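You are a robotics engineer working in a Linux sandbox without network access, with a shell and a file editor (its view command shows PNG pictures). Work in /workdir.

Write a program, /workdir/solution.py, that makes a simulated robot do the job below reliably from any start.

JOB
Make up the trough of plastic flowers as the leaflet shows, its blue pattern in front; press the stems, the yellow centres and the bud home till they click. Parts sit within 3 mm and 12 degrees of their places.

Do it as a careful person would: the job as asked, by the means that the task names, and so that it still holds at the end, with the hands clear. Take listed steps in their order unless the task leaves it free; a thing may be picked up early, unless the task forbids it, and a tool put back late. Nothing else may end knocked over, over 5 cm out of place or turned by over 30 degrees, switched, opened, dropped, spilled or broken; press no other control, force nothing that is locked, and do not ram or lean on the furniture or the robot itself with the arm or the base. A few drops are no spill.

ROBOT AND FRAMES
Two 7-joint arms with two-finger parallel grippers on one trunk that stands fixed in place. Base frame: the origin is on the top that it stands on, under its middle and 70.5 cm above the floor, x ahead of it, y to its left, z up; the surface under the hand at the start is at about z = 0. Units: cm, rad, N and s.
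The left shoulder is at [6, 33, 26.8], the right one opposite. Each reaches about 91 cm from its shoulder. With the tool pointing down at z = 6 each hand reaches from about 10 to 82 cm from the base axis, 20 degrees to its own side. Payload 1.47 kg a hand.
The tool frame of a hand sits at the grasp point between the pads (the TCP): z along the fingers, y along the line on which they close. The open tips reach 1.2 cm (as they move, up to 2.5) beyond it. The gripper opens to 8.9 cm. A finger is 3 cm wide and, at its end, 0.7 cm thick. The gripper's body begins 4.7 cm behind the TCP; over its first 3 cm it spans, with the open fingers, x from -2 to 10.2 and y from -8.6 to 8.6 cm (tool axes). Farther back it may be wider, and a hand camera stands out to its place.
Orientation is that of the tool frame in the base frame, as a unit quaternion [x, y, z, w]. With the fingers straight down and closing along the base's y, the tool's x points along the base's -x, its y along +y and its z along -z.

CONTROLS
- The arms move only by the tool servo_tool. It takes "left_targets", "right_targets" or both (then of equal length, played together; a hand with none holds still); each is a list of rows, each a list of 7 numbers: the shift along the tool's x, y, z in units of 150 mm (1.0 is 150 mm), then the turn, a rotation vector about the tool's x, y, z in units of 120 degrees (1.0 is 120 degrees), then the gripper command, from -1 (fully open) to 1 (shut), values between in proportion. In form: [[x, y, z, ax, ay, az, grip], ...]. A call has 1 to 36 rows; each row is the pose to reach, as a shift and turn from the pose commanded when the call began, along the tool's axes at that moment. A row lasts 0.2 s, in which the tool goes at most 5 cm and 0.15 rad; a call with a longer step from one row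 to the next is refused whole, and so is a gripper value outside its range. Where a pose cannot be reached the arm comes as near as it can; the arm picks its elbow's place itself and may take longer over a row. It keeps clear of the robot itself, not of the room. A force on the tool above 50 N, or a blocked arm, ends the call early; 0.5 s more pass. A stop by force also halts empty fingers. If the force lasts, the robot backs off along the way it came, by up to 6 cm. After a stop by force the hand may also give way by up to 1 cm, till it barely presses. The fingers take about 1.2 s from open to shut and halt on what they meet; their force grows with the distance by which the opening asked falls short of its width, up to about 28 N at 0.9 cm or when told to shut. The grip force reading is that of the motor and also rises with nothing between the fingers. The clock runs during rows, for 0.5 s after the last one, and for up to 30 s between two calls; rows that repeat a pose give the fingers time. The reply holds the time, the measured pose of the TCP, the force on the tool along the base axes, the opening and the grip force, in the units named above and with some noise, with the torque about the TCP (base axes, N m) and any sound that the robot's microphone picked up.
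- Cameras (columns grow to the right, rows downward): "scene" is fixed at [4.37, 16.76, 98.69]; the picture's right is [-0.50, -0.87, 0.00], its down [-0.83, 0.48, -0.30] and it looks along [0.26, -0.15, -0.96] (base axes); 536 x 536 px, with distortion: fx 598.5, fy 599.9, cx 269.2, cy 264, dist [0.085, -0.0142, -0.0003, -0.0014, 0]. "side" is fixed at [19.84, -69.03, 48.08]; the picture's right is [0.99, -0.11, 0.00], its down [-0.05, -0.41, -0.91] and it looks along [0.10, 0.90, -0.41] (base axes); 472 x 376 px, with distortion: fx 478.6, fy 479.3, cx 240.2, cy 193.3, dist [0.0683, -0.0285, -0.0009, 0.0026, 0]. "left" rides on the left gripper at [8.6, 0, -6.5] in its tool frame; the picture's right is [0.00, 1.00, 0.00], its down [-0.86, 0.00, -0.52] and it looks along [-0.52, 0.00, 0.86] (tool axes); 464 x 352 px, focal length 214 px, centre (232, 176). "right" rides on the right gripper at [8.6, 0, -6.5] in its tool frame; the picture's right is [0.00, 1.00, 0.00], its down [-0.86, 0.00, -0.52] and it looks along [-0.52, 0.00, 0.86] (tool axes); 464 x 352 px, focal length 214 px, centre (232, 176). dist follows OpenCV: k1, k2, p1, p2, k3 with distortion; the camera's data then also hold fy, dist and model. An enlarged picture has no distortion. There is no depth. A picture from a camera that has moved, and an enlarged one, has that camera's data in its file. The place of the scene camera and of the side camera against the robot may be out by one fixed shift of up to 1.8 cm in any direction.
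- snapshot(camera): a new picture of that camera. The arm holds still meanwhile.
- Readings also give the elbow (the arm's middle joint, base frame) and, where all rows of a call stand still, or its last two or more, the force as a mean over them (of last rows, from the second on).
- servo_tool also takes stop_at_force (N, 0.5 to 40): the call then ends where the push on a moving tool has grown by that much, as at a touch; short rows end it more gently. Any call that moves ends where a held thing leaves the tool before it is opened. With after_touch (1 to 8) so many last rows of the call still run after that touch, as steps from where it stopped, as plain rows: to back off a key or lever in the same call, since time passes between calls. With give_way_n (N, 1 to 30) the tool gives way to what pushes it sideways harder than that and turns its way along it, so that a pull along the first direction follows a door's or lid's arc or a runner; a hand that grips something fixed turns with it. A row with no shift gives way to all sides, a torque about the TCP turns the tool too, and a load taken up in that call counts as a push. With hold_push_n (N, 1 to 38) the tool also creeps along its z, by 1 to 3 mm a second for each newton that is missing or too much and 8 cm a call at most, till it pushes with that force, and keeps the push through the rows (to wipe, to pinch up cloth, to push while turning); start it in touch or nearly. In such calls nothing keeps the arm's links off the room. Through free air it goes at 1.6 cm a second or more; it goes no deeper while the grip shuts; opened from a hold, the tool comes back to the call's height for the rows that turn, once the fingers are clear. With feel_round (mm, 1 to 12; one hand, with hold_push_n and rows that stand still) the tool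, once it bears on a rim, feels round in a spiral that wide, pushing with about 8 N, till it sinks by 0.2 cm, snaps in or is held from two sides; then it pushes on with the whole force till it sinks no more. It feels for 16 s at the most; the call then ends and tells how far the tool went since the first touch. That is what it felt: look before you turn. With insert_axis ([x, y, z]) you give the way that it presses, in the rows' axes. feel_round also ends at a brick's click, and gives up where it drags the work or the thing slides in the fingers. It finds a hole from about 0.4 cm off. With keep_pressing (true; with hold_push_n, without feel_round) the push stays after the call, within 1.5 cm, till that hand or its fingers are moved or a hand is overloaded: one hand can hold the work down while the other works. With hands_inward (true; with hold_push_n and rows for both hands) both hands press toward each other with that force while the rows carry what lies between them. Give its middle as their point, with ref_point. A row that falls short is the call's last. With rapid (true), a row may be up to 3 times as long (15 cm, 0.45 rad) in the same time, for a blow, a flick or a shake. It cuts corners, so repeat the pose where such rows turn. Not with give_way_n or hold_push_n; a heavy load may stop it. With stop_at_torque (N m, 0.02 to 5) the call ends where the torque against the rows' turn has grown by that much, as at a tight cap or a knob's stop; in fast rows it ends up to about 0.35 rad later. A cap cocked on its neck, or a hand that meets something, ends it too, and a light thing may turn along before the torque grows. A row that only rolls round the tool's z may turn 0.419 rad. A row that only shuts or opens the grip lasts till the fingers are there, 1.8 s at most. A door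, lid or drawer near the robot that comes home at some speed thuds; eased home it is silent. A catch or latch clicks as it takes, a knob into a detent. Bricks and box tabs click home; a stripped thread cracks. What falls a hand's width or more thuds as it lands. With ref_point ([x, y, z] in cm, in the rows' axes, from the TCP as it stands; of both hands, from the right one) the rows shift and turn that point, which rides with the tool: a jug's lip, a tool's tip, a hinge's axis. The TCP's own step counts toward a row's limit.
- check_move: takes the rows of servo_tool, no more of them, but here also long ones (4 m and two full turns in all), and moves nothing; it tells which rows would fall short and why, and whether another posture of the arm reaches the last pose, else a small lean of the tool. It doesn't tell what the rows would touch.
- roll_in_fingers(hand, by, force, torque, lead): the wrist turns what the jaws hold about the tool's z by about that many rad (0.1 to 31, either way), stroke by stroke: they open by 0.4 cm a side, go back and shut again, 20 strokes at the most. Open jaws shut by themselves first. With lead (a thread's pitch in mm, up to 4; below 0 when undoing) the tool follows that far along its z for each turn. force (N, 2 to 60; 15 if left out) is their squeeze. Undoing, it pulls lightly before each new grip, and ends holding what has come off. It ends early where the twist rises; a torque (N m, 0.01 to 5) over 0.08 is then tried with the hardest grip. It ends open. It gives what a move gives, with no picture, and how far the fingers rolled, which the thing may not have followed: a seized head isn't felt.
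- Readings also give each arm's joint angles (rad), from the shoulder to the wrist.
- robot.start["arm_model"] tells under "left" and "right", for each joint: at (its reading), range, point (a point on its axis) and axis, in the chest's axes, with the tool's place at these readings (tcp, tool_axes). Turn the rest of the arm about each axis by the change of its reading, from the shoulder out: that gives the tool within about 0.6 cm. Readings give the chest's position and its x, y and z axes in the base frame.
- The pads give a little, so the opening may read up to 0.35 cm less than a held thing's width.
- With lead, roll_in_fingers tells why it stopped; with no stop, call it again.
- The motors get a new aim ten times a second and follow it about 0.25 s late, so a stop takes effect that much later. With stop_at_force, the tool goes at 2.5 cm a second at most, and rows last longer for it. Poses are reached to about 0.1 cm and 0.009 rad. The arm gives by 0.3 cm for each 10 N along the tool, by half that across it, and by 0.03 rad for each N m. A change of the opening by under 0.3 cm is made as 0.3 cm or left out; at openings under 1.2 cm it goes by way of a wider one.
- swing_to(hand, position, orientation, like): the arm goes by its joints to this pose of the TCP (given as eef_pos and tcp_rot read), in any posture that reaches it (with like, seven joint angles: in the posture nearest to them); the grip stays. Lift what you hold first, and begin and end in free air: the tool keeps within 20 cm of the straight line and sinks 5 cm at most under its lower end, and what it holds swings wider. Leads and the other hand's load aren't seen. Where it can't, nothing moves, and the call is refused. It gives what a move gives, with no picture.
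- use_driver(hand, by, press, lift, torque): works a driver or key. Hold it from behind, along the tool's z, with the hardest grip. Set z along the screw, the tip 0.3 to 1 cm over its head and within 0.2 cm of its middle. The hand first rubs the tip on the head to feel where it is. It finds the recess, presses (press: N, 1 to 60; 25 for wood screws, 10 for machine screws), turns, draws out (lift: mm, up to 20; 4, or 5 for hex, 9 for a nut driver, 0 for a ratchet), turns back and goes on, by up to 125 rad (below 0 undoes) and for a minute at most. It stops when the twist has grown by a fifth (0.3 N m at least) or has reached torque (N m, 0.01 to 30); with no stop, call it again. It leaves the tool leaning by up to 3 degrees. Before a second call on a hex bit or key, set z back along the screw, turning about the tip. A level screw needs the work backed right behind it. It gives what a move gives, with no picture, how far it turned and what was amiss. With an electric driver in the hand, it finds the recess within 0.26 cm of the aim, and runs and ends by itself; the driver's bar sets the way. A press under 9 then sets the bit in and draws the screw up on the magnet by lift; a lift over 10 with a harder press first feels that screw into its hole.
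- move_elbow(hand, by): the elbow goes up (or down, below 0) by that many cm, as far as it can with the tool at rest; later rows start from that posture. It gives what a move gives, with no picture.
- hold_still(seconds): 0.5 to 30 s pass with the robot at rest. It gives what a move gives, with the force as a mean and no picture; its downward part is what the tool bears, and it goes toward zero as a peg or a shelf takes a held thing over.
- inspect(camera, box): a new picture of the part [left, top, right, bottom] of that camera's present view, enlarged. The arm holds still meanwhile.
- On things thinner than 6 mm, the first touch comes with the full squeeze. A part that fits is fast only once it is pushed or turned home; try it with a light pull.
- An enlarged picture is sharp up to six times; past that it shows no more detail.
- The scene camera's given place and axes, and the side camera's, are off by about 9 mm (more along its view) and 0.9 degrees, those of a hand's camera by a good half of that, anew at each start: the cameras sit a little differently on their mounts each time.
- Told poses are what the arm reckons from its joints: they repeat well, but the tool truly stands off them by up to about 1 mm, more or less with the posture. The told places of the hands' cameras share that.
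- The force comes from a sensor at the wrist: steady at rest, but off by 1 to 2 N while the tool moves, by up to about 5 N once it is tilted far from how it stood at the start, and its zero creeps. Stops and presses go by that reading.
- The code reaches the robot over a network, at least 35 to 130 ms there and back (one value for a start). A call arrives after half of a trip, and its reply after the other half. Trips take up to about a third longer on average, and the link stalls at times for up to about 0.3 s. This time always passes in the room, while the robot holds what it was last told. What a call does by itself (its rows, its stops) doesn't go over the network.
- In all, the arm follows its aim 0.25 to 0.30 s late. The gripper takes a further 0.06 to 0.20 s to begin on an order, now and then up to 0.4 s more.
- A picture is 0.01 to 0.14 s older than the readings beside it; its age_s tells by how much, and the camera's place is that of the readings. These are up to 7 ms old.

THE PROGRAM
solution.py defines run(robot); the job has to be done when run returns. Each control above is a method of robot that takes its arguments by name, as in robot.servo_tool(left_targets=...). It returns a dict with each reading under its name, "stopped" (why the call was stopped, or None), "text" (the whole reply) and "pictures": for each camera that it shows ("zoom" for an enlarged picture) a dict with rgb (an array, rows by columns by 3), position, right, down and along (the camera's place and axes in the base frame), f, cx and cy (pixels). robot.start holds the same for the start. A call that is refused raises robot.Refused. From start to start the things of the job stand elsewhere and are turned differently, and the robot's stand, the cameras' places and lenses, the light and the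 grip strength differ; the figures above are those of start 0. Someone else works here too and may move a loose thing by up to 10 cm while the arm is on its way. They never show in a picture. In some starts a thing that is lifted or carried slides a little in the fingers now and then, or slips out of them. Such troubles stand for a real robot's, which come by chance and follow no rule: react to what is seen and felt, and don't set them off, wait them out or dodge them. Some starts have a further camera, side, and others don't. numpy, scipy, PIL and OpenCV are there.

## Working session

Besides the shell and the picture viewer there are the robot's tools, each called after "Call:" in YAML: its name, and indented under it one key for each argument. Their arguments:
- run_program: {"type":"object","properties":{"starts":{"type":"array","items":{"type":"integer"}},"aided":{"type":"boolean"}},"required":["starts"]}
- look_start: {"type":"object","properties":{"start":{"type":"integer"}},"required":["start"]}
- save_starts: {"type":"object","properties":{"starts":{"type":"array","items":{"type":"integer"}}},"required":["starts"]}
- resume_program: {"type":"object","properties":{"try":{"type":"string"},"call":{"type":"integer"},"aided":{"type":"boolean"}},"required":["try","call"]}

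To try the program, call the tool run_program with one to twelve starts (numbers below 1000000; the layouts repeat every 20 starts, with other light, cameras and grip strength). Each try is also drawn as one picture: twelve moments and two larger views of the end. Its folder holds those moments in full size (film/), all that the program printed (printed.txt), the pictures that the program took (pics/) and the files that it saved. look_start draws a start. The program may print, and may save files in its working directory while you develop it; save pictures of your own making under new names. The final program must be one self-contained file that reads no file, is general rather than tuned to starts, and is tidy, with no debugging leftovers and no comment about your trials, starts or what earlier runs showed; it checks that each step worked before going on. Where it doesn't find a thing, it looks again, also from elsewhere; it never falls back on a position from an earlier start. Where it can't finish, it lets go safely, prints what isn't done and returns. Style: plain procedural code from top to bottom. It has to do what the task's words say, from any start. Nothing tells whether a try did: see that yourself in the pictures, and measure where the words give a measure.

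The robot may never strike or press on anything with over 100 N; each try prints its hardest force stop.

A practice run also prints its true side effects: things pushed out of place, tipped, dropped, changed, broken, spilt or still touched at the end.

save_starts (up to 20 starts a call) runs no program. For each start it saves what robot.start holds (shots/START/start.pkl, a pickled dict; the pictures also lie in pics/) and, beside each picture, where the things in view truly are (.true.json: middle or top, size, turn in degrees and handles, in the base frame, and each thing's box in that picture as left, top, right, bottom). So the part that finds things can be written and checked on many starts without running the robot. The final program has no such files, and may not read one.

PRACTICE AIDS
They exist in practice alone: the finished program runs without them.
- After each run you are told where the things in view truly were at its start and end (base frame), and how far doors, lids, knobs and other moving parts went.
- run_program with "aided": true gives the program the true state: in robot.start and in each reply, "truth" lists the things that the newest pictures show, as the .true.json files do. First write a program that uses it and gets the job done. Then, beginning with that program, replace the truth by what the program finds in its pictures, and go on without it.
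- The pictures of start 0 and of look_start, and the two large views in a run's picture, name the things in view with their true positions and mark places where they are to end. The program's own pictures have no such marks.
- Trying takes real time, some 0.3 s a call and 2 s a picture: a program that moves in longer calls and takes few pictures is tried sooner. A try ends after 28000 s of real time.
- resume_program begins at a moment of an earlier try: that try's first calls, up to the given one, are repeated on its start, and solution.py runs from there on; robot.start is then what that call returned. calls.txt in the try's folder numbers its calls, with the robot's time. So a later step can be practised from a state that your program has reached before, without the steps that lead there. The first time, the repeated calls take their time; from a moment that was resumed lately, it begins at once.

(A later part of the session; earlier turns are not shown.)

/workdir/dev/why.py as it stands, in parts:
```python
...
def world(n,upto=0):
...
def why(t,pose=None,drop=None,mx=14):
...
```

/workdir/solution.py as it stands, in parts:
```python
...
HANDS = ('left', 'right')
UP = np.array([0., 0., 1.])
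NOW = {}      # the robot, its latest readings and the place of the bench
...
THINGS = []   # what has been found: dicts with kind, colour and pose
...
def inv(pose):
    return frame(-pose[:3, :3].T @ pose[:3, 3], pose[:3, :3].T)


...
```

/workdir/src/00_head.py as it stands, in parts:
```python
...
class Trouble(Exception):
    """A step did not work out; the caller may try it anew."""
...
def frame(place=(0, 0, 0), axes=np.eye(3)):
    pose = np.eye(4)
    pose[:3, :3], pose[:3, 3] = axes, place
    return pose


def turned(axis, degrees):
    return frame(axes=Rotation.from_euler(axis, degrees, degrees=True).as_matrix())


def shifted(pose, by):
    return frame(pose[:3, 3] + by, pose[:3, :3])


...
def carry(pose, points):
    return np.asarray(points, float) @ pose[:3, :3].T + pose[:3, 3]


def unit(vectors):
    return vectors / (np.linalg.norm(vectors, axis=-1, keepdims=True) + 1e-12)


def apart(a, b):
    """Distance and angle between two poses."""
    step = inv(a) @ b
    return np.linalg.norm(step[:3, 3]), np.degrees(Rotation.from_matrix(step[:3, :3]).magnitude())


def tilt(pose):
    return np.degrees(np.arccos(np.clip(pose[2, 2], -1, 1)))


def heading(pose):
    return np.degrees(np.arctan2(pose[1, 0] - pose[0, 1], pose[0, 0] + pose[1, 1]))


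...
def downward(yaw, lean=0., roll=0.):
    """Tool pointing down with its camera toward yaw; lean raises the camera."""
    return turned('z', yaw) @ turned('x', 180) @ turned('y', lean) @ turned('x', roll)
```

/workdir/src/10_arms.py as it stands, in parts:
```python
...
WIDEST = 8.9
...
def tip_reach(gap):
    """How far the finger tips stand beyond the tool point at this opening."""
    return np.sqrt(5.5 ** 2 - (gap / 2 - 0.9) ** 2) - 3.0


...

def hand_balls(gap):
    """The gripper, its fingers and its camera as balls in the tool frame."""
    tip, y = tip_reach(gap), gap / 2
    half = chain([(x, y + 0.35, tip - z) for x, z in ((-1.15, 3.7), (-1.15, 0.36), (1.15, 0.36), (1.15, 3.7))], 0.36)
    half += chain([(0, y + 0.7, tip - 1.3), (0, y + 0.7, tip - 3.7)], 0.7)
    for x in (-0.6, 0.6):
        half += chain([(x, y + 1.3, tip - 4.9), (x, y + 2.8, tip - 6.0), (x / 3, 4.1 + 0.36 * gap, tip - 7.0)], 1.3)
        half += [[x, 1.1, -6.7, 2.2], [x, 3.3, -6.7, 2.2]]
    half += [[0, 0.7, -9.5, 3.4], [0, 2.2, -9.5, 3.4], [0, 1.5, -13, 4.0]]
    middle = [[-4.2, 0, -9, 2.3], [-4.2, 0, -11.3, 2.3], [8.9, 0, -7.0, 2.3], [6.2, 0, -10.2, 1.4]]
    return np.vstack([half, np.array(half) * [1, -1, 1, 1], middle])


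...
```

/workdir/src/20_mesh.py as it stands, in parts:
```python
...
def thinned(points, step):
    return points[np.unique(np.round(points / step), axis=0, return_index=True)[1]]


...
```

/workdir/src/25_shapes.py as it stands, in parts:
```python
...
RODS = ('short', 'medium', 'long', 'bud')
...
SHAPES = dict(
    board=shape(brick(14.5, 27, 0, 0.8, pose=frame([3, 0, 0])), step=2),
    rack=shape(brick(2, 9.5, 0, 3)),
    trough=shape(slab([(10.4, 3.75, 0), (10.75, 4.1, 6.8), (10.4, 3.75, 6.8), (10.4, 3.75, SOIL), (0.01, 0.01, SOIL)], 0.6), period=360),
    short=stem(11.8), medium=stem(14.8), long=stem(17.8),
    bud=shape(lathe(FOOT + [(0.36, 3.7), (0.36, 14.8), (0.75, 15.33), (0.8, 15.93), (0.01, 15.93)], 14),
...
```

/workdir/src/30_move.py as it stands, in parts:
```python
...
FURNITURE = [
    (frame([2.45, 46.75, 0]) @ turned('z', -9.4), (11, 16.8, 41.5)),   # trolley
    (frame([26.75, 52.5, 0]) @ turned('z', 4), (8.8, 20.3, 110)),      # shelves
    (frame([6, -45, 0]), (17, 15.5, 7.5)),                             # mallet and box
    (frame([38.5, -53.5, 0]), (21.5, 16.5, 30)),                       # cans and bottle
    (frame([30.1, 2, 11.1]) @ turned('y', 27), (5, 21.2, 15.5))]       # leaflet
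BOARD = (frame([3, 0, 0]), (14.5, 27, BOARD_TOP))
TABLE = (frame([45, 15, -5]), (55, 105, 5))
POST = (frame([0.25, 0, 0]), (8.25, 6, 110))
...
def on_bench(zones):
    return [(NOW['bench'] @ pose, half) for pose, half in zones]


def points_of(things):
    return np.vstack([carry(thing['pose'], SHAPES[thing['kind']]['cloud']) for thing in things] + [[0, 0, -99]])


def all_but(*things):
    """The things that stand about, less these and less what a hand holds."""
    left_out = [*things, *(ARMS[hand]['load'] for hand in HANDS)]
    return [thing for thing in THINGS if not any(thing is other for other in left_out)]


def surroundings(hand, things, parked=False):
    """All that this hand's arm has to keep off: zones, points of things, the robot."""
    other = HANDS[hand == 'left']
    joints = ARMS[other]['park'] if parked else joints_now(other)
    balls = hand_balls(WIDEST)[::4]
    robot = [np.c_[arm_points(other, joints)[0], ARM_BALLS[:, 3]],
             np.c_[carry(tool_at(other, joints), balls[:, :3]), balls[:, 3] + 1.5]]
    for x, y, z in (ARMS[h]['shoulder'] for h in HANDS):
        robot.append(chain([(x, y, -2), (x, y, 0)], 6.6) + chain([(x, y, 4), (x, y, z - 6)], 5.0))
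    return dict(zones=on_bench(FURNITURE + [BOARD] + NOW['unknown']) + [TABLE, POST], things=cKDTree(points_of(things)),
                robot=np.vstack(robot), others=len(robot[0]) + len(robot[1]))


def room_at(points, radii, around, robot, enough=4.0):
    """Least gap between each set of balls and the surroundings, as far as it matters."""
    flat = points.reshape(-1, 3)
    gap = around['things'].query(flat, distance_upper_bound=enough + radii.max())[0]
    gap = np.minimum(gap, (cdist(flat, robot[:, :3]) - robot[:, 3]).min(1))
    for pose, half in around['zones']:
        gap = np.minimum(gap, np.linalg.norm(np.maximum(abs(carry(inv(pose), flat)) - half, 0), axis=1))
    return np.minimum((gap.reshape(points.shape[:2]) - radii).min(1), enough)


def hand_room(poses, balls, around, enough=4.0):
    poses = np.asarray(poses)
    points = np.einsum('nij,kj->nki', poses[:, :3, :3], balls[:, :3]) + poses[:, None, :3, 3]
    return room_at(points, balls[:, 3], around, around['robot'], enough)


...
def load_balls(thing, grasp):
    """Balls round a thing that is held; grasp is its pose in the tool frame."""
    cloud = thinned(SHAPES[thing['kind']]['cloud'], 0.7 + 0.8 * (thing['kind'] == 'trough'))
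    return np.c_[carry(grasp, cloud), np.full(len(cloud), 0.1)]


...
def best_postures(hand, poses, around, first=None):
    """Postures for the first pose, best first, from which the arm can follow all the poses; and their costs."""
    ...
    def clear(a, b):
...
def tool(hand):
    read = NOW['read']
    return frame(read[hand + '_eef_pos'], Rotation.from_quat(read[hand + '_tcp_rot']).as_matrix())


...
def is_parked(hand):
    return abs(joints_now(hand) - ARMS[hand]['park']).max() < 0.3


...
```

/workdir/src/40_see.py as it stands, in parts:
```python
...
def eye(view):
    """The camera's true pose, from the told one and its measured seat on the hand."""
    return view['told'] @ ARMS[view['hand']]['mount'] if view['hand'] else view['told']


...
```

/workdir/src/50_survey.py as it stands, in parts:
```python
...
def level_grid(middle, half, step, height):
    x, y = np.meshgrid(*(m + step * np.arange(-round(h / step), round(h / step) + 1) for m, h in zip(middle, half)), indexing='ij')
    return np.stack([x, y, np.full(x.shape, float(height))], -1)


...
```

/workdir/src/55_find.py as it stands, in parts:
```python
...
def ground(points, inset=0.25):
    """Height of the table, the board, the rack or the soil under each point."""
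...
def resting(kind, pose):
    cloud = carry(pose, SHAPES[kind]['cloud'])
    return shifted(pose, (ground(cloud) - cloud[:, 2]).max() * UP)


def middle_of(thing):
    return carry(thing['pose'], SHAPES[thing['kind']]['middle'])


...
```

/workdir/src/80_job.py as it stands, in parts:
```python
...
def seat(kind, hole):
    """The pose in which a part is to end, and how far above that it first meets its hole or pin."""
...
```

```bash
cd /workdir; cat > src/60_plan.py <<'E'


# ---------------------------------------------------------------- choosing a hold

# Per kind: the height at which it is held; half the width and half the height of the patch
# that the pads are to cover there; the sides from which the hand grips it squarely; and how
# far above its seat it may be let go where the fingers have no room.
GRIPS = dict(short=(7.0, 0.5, 1.0, [0], 0), medium=(10.0, 0.5, 1.0, [0], 0), long=(13.0, 0.5, 1.0, [0], 0),
             bud=(16.7, 0.5, 0.5, [0], 1.5), leaf=(1.2, 1.25, 0.25, [0], 3.0), calyx=(1.0, 1.1, 0.25, [18, 54], 0.3),
             large=(1.9, 0.8, 0.5, [0, 30], 0.3), small=(1.55, 0.9, 0.35, [18, 54], 0.9), centre=(1.35, 0.4, 0.35, [0], 0.6))
CLICKING = RODS + ('centre',)
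IN_THE_CLEAR = 1.5
LET_GO = 0.45


def centred(kind, grasp):
    """The part's pose in the tool frame once the pads have shut on it, and its width between them."""
    cloud = carry(grasp, SHAPES[kind]['cloud'])
    between = cloud[(abs(cloud[:, 0]) < 1.5) & (abs(cloud[:, 2] - 0.45) < 2), 1]
    if not len(between):
        raise Trouble(f'the {kind} is not between the fingers')
    return shifted(grasp, [0, -(between.max() + between.min()) / 2, 0]), np.ptp(between)


def hand_attitudes(kind, rough):
    """Spin, lean and roll of the hand against the part, and their cost. Rough ones only serve to shift a part."""
    square = GRIPS[kind][3]
    if not rough:
        return [(spin, lean, 0, abs(lean) / 30) for spin, lean in product(square, range(-90, 91, 15))]
    spins = [(spin + off, abs(off) / 6) for spin in square for off in ([0] if kind in CLICKING else [0, -12, 12])]
    spins += [(-24, 4), (24, 4), (90, 6), (75, 7), (105, 7)] * (kind == 'leaf')
    leans = [*range(-180, 180, 15), -22, -8, 8, 22] if kind not in CLICKING else range(-135, 136, 15)
    return [(spin, lean, roll, cost + abs(roll) / 5)
            for (spin, cost), lean, roll in product(spins, leans, [0] if kind in CLICKING else [0, -15, 15])]


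@cache
def holds(kind, rough):
    """Ways to hold a part, best first: its pose in the tool frame, its width there and the opening that goes round it."""
    height, wide, high = GRIPS[kind][:3]
    part, found = cKDTree(SHAPES[kind]['cloud']), []
    for spin, lean, roll, cost in hand_attitudes(kind, rough):
        pose = inv(downward(spin, lean, roll)) @ frame([0, 0, -height])
        width = centred(kind, shifted(pose, 1.5 * UP))[1]
        c, s = abs(np.cos(np.radians(lean))), abs(np.sin(np.radians(lean)))
        for (size, spare, play), side in product(((1, 0.5, 1.2), (1, 0.05, 1.2), (0.7, 0.05, 0.9), (0.35, 0.05, 0.7)), (0, 1, -1)):
            across, along = size * (wide * c + high * s), size * (wide * s + high * c) + width / 2 * abs(np.radians(roll))
            if side and (across > 1.2 or not lean):
                continue
            grasp, reached = centred(kind, shifted(pose, [side * (1.5 - across), 0, tip_reach(width) - along - spare]))
            balls = hand_balls(round(reached + play, 1))
            if reached + play < WIDEST and (part.query(carry(inv(grasp), balls[:, :3]))[0] - balls[:, 3]).min() > 0.15:
                found.append(dict(kind=kind, grasp=grasp, width=reached, open=reached + play,
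                                  cost=cost + 8 * (1 - size) + 0.4 * abs(side) + 0.6 * (spare < 0.1)))
    return sorted(found, key=lambda hold: hold['cost'])


def stances(hold, poses, costs, gap, around):
    """The tool poses that go with these poses of the part and leave the hand room, cheapest first, with their costs."""
    tools = np.array(poses) @ inv(hold['grasp'])
    keep = (tools[:, 2, 2] < 0.1) & (abs(tools[:, 2, 1]) < 0.45)
    if not keep.any():
        return []
    shut = hand_balls(round(hold['width'] - 0.3, 1))
    room = hand_room(tools[keep], np.vstack([hand_balls(round(gap, 1)), shut[shut[:, 2] > 1.5]]), around, 0.8)
    costs = (costs + 3 * abs(tools[:, 2, 1]))[keep] + 5 * (0.8 - room) ** 2
    return [(costs[k], tools[keep][k]) for k in np.argsort(costs) if room[k] > 0.1]


@cache
def twin_turns(kind):
    """The turns about its bore that leave a part looking the same."""
    return np.array([turned('z', spin) for spin in range(0, 360, SHAPES[kind]['period'])])


def taking_stances(hold, pose, around):
    return stances(hold, pose @ twin_turns(hold['kind']), 0, hold['open'], around)


def seating_stances(hold, goal, around, drop):
    """Stances at which the part is in its seat, or at most drop above it."""
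    found, poses = [], goal @ twin_turns(hold['kind'])
    for rise in np.linspace(0, drop, 7 if drop else 1):
        found += stances(hold, frame(rise * UP) @ poses, 3 * rise / (drop + 0.3), hold['width'] + LET_GO, around)
    return sorted(found, key=lambda stance: stance[0])


def free_spots(thing):
    """Two level places with room all round, where a part can be put down and taken anew."""
    size = SHAPES[thing['kind']]['radius']
    grid = carry(NOW['bench'], level_grid((1, 0), (13, 24), 1, 0).reshape(-1, 3))
    rim = ground(grid[:, None] + (size + 1) * np.array([[1, 0, 0], [-1, 0, 0], [0, 1, 0], [0, -1, 0]]))
    grid[:, 2] = rim[:, 0]
    around = surroundings('left', all_but(thing), parked=True)
    flat = cKDTree(points_of(all_but(thing))[:-1, :2]).query(grid[:, :2])[0] - size
    overhead = room_at(grid[:, None] + 14 * UP, np.zeros(1), around, around['robot'][around['others']:], 13)
    score = np.where((np.ptp(rim, axis=1) < 0.1) & (flat > 0.5), np.minimum(flat, 4) + overhead / 2, -99)
    first = score.argmax()
    return grid[[first, (score - 99 * (np.linalg.norm(grid - grid[first], axis=1) < 12)).argmax()]]


def resting_stances(hold, spots, around):
    """Stances at which the part touches down on one of the spots, as nearly upright as the hold allows."""
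    kind, form = hold['kind'], SHAPES[hold['kind']]
    hinge = unit(hold['grasp'][1, :3] * [1, 1, 0])
    poses, costs = [], []
    for slope in range(-90, 91, 15):
        lying = abs(slope) == 90
        if kind in RODS and not lying or kind == 'centre' and abs(slope) > 30 and not lying:
            continue
        pose = frame(axes=Rotation.from_rotvec(np.radians(slope) * hinge).as_matrix()) @ frame(-form['middle'])
        if -0.45 < (pose @ inv(hold['grasp']))[2, 2]:
            continue
        pose = shifted(pose, -carry(pose, form['points'])[:, 2].min() * UP)
        poses += [frame(spot) @ turn @ pose for spot in spots for turn in twin_turns('centre')[::2]]
        costs += [abs(slope) / (8 if kind == 'centre' else 4)] * (len(poses) - len(costs))
    return stances(hold, poses, np.array(costs), hold['open'], around) if poses else []


def way_out(pose, balls, load, around, left_behind=None):
    """Poses by which the hand gets from this one into the clear: straight up if it can, else aslant.

    It holds for the hand with its load, and for the hand alone with the points left_behind where they are.
    """
    def rooms(shifts):
        poses = np.array([shifted(pose, by) for by in shifts])
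        own = hand_room(poses, balls, around, 2)
        if left_behind is not None:
            gaps = left_behind.query(carry(pose, balls[:, :3]) + shifts[:, None], distance_upper_bound=7)[0]
            own = np.minimum(own, (gaps - balls[:, 3]).min(1))
        return own, hand_room(poses, load, around, 2) if len(load) else own

    shifts = np.arange(0, 26.)[:, None] * UP
    own, carried = rooms(shifts)
    least = min(own[0] - 0.1, 0.1)
    passable = np.minimum.accumulate(own) > least
    free = passable & (np.minimum(own, carried) >= IN_THE_CLEAR)
    if free.any() and own[:free.argmax() + 1].min() > min(own[0] - 0.1, 0.5):
        return [shifted(pose, shifts[free.argmax()])]
    best = (own[1:free.argmax() + 1].min() + 0.2, [shifted(pose, shifts[free.argmax()])]) if free.any() else (least, [])
    for knee in shifts[passable & (carried > min(0.5, carried[1] - 0.1 if carried[1] > 0.3 else 9))][[0, 2, 5]] if passable[:7].all() else shifts[1:2]:
        for x, y in product((-0.6, -0.25, 0, 0.25, 0.6), repeat=2):
            path = knee + np.arange(0, 16.)[:, None] * unit(np.array([x, y, 1]))
            room = np.minimum(*rooms(path))
            k = (room >= IN_THE_CLEAR).argmax()
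            if k and (worst := min(room[1:k + 1].min(), own[1:int(knee[2]) + 1].min(initial=9)) - 0.02 * k) > best[0]:
                best = worst, [shifted(pose, knee), shifted(pose, path[k])]
    return best[1]


def best_stance(hand, hold, options, around, known, limit=np.inf):
    """Of these stances the one that suits the arm best: its cost, and the poses from it out into the clear."""
    best = (limit, [])
    for cost, pose in options:
        if cost + 1 >= best[0]:
            break
        key = *np.round(pose[:3, :3] * 8).astype(int).ravel(), *np.round(pose[:3, 3] / 3).astype(int)
        if (hand, key) not in known:
            known[hand, key] = min([99, *best_postures(hand, [shifted(pose, 5 * UP), pose], around)[1]]) + NOW['chance'].uniform(0, NOW['whim'])
        if cost + known[hand, key] < min(best[0], 99):
            load = load_balls(hold, hold['grasp'])
            way = way_out(pose, hand_balls(round(hold['width'] + LET_GO, 1)), load, around, cKDTree(carry(pose, load[:, :3])))
            if way and len(best_postures(hand, [*way[::-1], pose], around)[0]):
                best = cost + known[hand, key], [pose, *way]
            else:
                known[hand, key] += 3 if known[hand, key] < 25 else 99
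    return best


def plan_move(thing, goal, rough=False, near=None):
    """The best hand, hold and way in by which the thing can be brought to the goal; with no goal, to a free spot."""
    arounds = {hand: surroundings(hand, all_but(thing), parked=True) for hand in HANDS}
    around = dict(arounds['left'], robot=arounds['left']['robot'][arounds['left']['others']:])
    spots = free_spots(thing) if goal is None else None
    best, known = dict(cost=np.inf), {}
    for hold in holds(thing['kind'], rough):
        if hold['cost'] + 4 >= best['cost']:
            break
        takes = taking_stances(hold, thing['pose'], around)
        if near:
            takes = sorted(((cost + min(apart(pose, tool(near))[1] / 10, 4), pose) for cost, pose in takes), key=lambda stance: stance[0])
        puts = None
        for hand in HANDS:
            base = hold['cost'] + (4 if near else 1) * is_parked(hand)
            first, way = best_stance(hand, hold, takes, arounds[hand], known, best['cost'] - base - 1.5)
            if not way:
                continue
            if puts is None:
                puts = resting_stances(hold, spots, around) if goal is None else seating_stances(hold, goal, around, GRIPS[hold['kind']][4])
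            second, put = best_stance(hand, hold, puts, arounds[hand], known, best['cost'] - base - first)
            if put:
                best = dict(cost=base + first + second, hand=hand, hold=hold, way=way, put=put, goal=goal)
    return best


def choose_plan(thing, goal, near=None):
    """Straight to the goal where that can be done; else, and for a centre on its side, by way of a free spot."""
    routes = [(goal, False), (None, False), (None, True)]
    if thing['kind'] == 'centre' and tilt(thing['pose']) > 30:
        routes = routes[1:] + routes[:1]
    for target, rough in routes:
        plan = plan_move(thing, target, rough, near)
        if 'hand' in plan:
            return plan
    raise Trouble(f"there is no hold for the {thing['colour']} {thing['kind']}")
E
python - <<'E'
s=open('/workdir/src/10_arms.py').read()
s=s.replace("def hand_balls(gap):","@cache\ndef hand_balls(gap):")
open('/workdir/src/10_arms.py','w').write(s)
E
cat > dev/dryplan.py <<'E'
"""plan all 19 moves on the mock's true world: dryplan.py starts..."""
exec(open('/workdir/dev/why.py').read())
for n in map(int,sys.argv[1:]):
    world(n);out=[];t0=time.time()
    for kind,colour,hole in LEAFLET:
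        loose=[t for t in THINGS if (t['kind'],t['colour'])==(kind,colour) and 'hole' not in t];t=min(loose,key=lambda t:tilt(t['pose']))
        goal=seat(kind,hole)[0];txt='';t1=time.time();show=os.environ.get('ALL')
        for _ in range(4):
            try: p=choose_plan(t,goal)
            except Trouble: txt+=f"NONE{(middle_of(t)-B[:3,3]).round(0)}T{tilt(t['pose']):.0f}";show=1;break
            h=p['hold'];P=p['put'][0]@h['grasp'];rise=P[2,3]-goal[2,3]
            txt+=f"{p['hand'][0]}{p['cost']:.0f}/{lean(p['way'][0])}{'s'*(len(p['way'])>2)}>{lean(p['put'][0])}"
            show=show or p['cost']>22 or _>(kind=='centre')
            if p['goal'] is not None: txt+=f"^{rise:.1f}" if rise>.01 else '';break
            txt+=f"T{tilt(P):.0f},"
            t['pose']=resting(kind,frame(P[:3,3])@turned('z',heading(P))) if tilt(P)<(40 if kind=='centre' else 95) else P
        if show or time.time()-t1>12: out.append(f"{kind[:3]}{hole}:{txt}({time.time()-t1:.0f}s)")
        t.update(pose=goal,hole=hole)
    print(n,f'{time.time()-t0:.0f}s',' '.join(out),flush=True)
E
export OMP_NUM_THREADS=1 OPENBLAS_NUM_THREADS=1; ALL=1 timeout 500 python dev/dryplan.py 0 & timeout 500 python dev/dryplan.py 1 3; wait
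```

```text
0 81s sho0:r5/0>0(1s) med2:l3/0>0(1s) lon1:l3/0>0(1s) lea0:r8/15s>15(4s) lea2:r14/0s>0^3.0(6s) lea1:r14/30s>30^0.5(2s) cal0:r16/30>30(2s) cal2:l6/0>0(1s) cal1:r4/0>0(0s) lar0:l4/0>0(0s) lar2:l4/0>0(0s) lar1:l4/0>0(0s) sma0:r13/1>-15^0.9(13s) sma2:l10/-15>-15^0.9(3s) sma1:l8/0>0^0.9(3s) cen0:l29/0>60T30,r6/0>0^0.6(7s) cen2:r23/0s>0T90,r15/0>60T30,l7/0>0^0.6(26s) cen1:r25/0>60T30,l7/0>0^0.6(10s) bud3:l4/0>0(1s)
1 99s sma2:l9/-15>-15^0.9(13s) sma1:r20/0>0T0,l6/0>0^0.9(23s) cen0:l37/0>0T90,r17/0>60T30,l7/0>0^0.6(15s) cen1:l34/0>0T90,r15/0>60T30,r6/0>0^0.6(16s)
3 94s lea0:l15/-8s>-8T0,r6/0>0(9s) sma2:l9/-15>-15^0.9(12s) cen0:r18/0>60T30,l7/-15>-15^0.3(14s) cen2:l14/60>-15T15,l6/0>0^0.6(16s) cen1:l22/45>-15T30,l6/0>0^0.6(8s)
```

```bash
cd /workdir; python - <<'E'
s=open('/workdir/src/60_plan.py').read()
a=s.index("def way_out");b=s.index("def plan_move")
s=s[:a]+'''def way_out(pose, balls, load, around, aslant):
    """Poses by which the hand gets from this one into the clear, with its load or leaving it behind; none if it cannot."""
    left_behind = cKDTree(carry(pose, load[:, :3]))

    def rooms(shifts):
        poses = pose + np.array([frame(by) - np.eye(4) for by in shifts])
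        past = (left_behind.query(carry(pose, balls[:, :3]) + shifts[:, None], distance_upper_bound=6)[0] - balls[:, 3]).min(1)
        own, carried = hand_room(poses, balls, around, 1.6), hand_room(poses, load, around, 1.6)
        return np.where(past > -0.05, own, -1), carried, np.min([own, carried, past], axis=0) >= IN_THE_CLEAR

    for top in (9, 26):
        own, carried, free = rooms(np.arange(top)[:, None] * UP)
        if free.any():
            break
    k = free.argmax()
    best = (own[1:k + 1].min(), [shifted(pose, k * UP)]) if k else (0.1, [])
    if best[1] and best[0] > np.clip(own[0] - 0.1, 0.1, 0.4):
        return best[1]
    best = max(best, (0.1, []), key=lambda way: way[0])
    knees = [k for k in (1, 3, 6) if aslant and own[:k + 1].min() > 0.1 and carried[k] > 0.3]
    for knee, x, y in product(knees, (0, -0.3, 0.3, -0.7, 0.7), (0, -0.3, 0.3, -0.7, 0.7)):
        path = knee * UP + np.arange(1, 15)[:, None] * unit(np.array([x, y, 1]))
        if best[0] < min(0.5, own[1:knee + 1].min() - 0.05) and np.min(rooms(path[1::4])[:2]) > best[0]:
            aside, loaded, free = rooms(path)
            k = free.argmax()
            worst = min(own[1:knee + 1].min(), aside[:k + 1].min(), loaded[:k + 1].min())
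            if free.any() and worst > best[0]:
                best = worst, [shifted(pose, knee * UP), shifted(pose, path[k])]
    return best[1]


def best_stance(hand, hold, options, around, known, limit=np.inf, aslant=False):
    """Of these stances the one that suits the arm best: its cost, and the poses from it out into the clear."""
    best = (limit, [])
    for cost, pose in options:
        if cost + 1 >= best[0]:
            break
        key = hand, *np.round(pose[:3, :3] * 8).astype(int).ravel(), *np.round(pose[:3, 3] / 3).astype(int)
        if key not in known:
            known[key] = min([99, *best_postures(hand, [shifted(pose, 5 * UP), pose], around)[1]]) + NOW['chance'].uniform(0, NOW['whim'])
        if cost + known[key] < min(best[0] - 0.5, 99):
            way = way_out(pose, hand_balls(round(hold['width'] + LET_GO, 1)), load_balls(hold, hold['grasp']), around, aslant)
            if way and len(best_postures(hand, [*way[::-1], pose], around)[0]):
                best = cost + known[key], [pose, *way]
            else:
                known[key] += 4 if known[key] < 12 else 99
    return best


'''+s[b:]
s=s.replace("best['cost'] - base - 1.5)","best['cost'] - base - 1.5, aslant=True)")
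open('/workdir/src/60_plan.py','w').write(s)
E
export OMP_NUM_THREADS=1 OPENBLAS_NUM_THREADS=1; ALL=1 python -m cProfile -s cumtime dev/dryplan.py 0 2>&1 | head -32 | cut -c1-700
```

```text
0 52s sho0:r5/0>0(1s) med2:l4/0>0(1s) lon1:l4/0>0(1s) lea0:r8/-15s>-15(1s) lea2:r14/0s>0^3.0(1s) lea1:r14/30s>30^0.5(1s) cal0:r16/15>15(2s) cal2:l6/0>0(0s) cal1:r4/0>0(0s) lar0:l4/0>0(0s) lar2:l4/0>0(0s) lar1:l4/0>0(0s) sma0:r13/1>-15^0.9(4s) sma2:l10/-15>-15^0.9(2s) sma1:l8/0>0^0.9(3s) cen0:l29/0>60T30,r7/0>0^0.6(7s) cen2:r23/0s>0T90,r15/0>60T30,l7/0>0^0.6(16s) cen1:r25/0>60T30,l7/0>0^0.6(11s) bud3:l4/0>0(1s)
         9436084 function calls (9415652 primitive calls) in 52.732 seconds

   Ordered by: cumulative time

   ncalls  tottime  percall  cumtime  percall filename:lineno(function)
    540/1    0.008    0.000   52.734   52.734 {built-in method builtins.exec}
        1    0.002    0.002   52.734   52.734 dryplan.py:1(<module>)
       23    0.006    0.000   51.932    2.258 60_plan:195(choose_plan)
       23    0.037    0.002   51.927    2.258 60_plan:169(plan_move)
     4646    0.150    0.000   42.531    0.009 60_plan:151(best_stance)
     2841    0.380    0.000   36.462    0.013 30_move:86(best_postures)
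    16191   21.468    0.001   36.368    0.002 30_move:46(room_at)
     5374    1.598    0.000   30.638    0.006 30_move:62(arm_room)
     5439    0.063    0.000   13.441    0.002 30_move:56(hand_room)
     3335    0.130    0.000    8.459    0.003 60_plan:58(stances)
   315740    7.419    0.000    7.419    0.000 {method 'reduce' of 'numpy.ufunc' objects}
   164320    1.122    0.000    6.249    0.000 _linalg.py:2623(norm)
      498    0.050    0.000    5.643    0.011 60_plan:120(way_out)
    21565    0.082    0.000    5.571    0.000 distance.py:2793(cdist)
     1052    0.193    0.000    5.528    0.005 60_plan:124(rooms)
    21565    5.449    0.000    5.449    0.000 {built-in method scipy.spatial._distance_pybind.cdist_euclidean}
     2142    0.010    0.000    4.851    0.002 60_plan:76(taking_stances)
     5707    2.157    0.000    4.395    0.001 10_arms:54(postures)
      167    0.010    0.000    3.403    0.020 60_plan:80(seating_stances)
    10852    0.726    0.000    2.585    0.000 10_arms:34(links)
   136639    2.125    0.000    2.153    0.000 00_head:49(carry)
    57310    0.039    0.000    2.100    0.000 {method 'min' of 'numpy.ndarray' objects}
    57310    0.023    0.000    2.062    0.000 _methods.py:45(_amin)
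     5426    0.408    0.000    2.027    0.000 10_arms:123(arm_points)
   177570    1.342    0.000    1.545    0.000 shape_base.py:380(stack)
    66236    0.637    0.000    1.347    0.000 10_arms:10(about_z)
```

```bash
cd /workdir; python - <<'E'
s=open('/workdir/src/30_move.py').read()
s=s.replace("""    return dict(zones=on_bench(FURNITURE + [BOARD] + NOW['unknown']) + [TABLE, POST], things=cKDTree(points_of(things)),
                robot=np.vstack(robot), others=len(robot[0]) + len(robot[1]))""","""    points = points_of(things)
    return dict(zones=[(inv(pose), half) for pose, half in on_bench(FURNITURE + [BOARD] + NOW['unknown']) + [TABLE, POST]],
                things=cKDTree(points), sketch=cKDTree(thinned(points, 0.8)), robot=np.vstack(robot), others=len(robot[0]) + len(robot[1]))""")
s=s.replace("""    gap = around['things'].query(flat, distance_upper_bound=enough + radii.max())[0]
    gap = np.minimum(gap, (cdist(flat, robot[:, :3]) - robot[:, 3]).min(1))
    for pose, half in around['zones']:
        gap = np.minimum(gap, np.linalg.norm(np.maximum(abs(carry(inv(pose), flat)) - half, 0), axis=1))
""","""    reach = enough + radii.max()
    gap = around['sketch' if radii.min() > 4 else 'things'].query(flat, distance_upper_bound=reach)[0]
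    robot = robot[np.linalg.norm(robot[:, :3] - np.clip(robot[:, :3], flat.min(0), flat.max(0)), axis=1) < reach + robot[:, 3]]
    gap = np.minimum(gap, (cdist(flat, robot[:, :3]) - robot[:, 3]).min(1, initial=99))
    for inward, half in around['zones']:
        beyond = np.maximum(abs(carry(inward, flat)) - half, 0)
        gap = np.minimum(gap, np.sqrt(np.einsum('ij,ij->i', beyond, beyond)))
""")
open('/workdir/src/30_move.py','w').write(s)
s=open('/workdir/src/20_mesh.py').read()
s=s.replace("    return points[np.unique(np.round(points / step), axis=0, return_index=True)[1]]","    return points[np.unique(np.round(points / step) @ [1e8, 1e4, 1], return_index=True)[1]]")
open('/workdir/src/20_mesh.py','w').write(s)
E
export OMP_NUM_THREADS=1 OPENBLAS_NUM_THREADS=1; (timeout 570 python dev/dryplan.py 0 1 2 3 4 5 6 7 8 9 > /tmp/a.txt 2>&1 & timeout 570 python dev/dryplan.py 10 11 12 13 14 15 16 17 18 19 > /tmp/b.txt 2>&1; wait); cat /tmp/a.txt /tmp/b.txt | sed -E 's/,[lr][0-9]\/0>0\^0.6//g'
```

```text
0 36s cen0:l29/0>60T30(5s) cen2:r23/0s>0T90,r15/0>60T30(11s) cen1:r25/0>60T30(7s)
1 40s cen0:l37/0>0T90,r17/0>60T30(9s) cen1:l34/0>0T90,r17/0>60T30(8s)
2 40s lea1:l25/0>0T0,l23/15>15^1.5(2s)
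3 45s lea0:l15/-8s>-8T0,r6/0>0^0.5(7s) cen1:l22/45>-15T30,l7/-15>-15^0.3(7s)
4 53s cal2:NONE[-10.   8.   1.]T0(16s) cen0:NONE[-9. 13.  2.]T90(1s) cen2:l37/0s>0T90,r20/0>0T90,r20/0>0T90,r20/0>0T90,(11s)
5 37s cen0:l34/0>0T90,l20/0>0T90,l17/45>-15T30(8s) cen2:r28/0s>0T90,l17/45>-15T30(7s) cen1:l31/0>0T90,l17/45>-15T30(6s)
6 36s cen0:l23/-15>45T30(8s) cen2:l36/0>60T30(7s) cen1:l28/45>-15T30(4s)
7 35s cen2:l26/45>-15T30(6s) cen1:l26/0>60T30(6s)
8 31s cen0:NONE[-7. -5.  2.]T90(1s) cen2:r30/45s>45T90,r15/0s>60T30,l7/-15>-15^0.3(9s) cen1:r25/0>60T30,l7/-15>-15^0.3(6s)
9 47s cal0:NONE[ 9. -6.  1.]T0(11s) cen1:r24/0>0T90,r14/0>60T30(9s)
10 33s lea1:l24/-30>-30^3.0(0s) cen0:NONE[-12.  -1.   1.]T90(1s) cen2:l30/0>0T90,r15/0>60T30,l7/-15>-15^0.3(8s)
11 37s cen2:l25/0s>0T90,r15/0>60T30(9s)
12 42s cen2:r32/-15>-15T90,r15/0>60T30,l7/-15>-15^0.3(9s)
13 37s cen2:l24/0>60T30(6s)
14 37s lea1:NONE[-14.  22.   1.]T76(2s) cen2:r24/0>60T30,l7/-15>-15^0.3(7s)
15 45s cal0:l18/30>30T0,l6/0>0(11s) cen2:r27/15s>15T90,r21/0>0T90,r20/0>0T90,r20/0>0T90,(7s) cen1:l31/0>0T90,l20/0>0T90,l17/45>-15T30(7s)
16 35s cen2:l25/0s>0T90,r16/0>60T30,l7/-15>-15^0.3(10s) cen1:r23/45>-15T30(6s)
17 38s cen0:l23/-15>45T30(5s) cen1:l28/0s>0T90,r16/0>60T30,l7/-15>-15^0.3(9s)
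18 40s 
19 43s sma1:l18/0>0T0,l6/0>0^0.9(12s)
```

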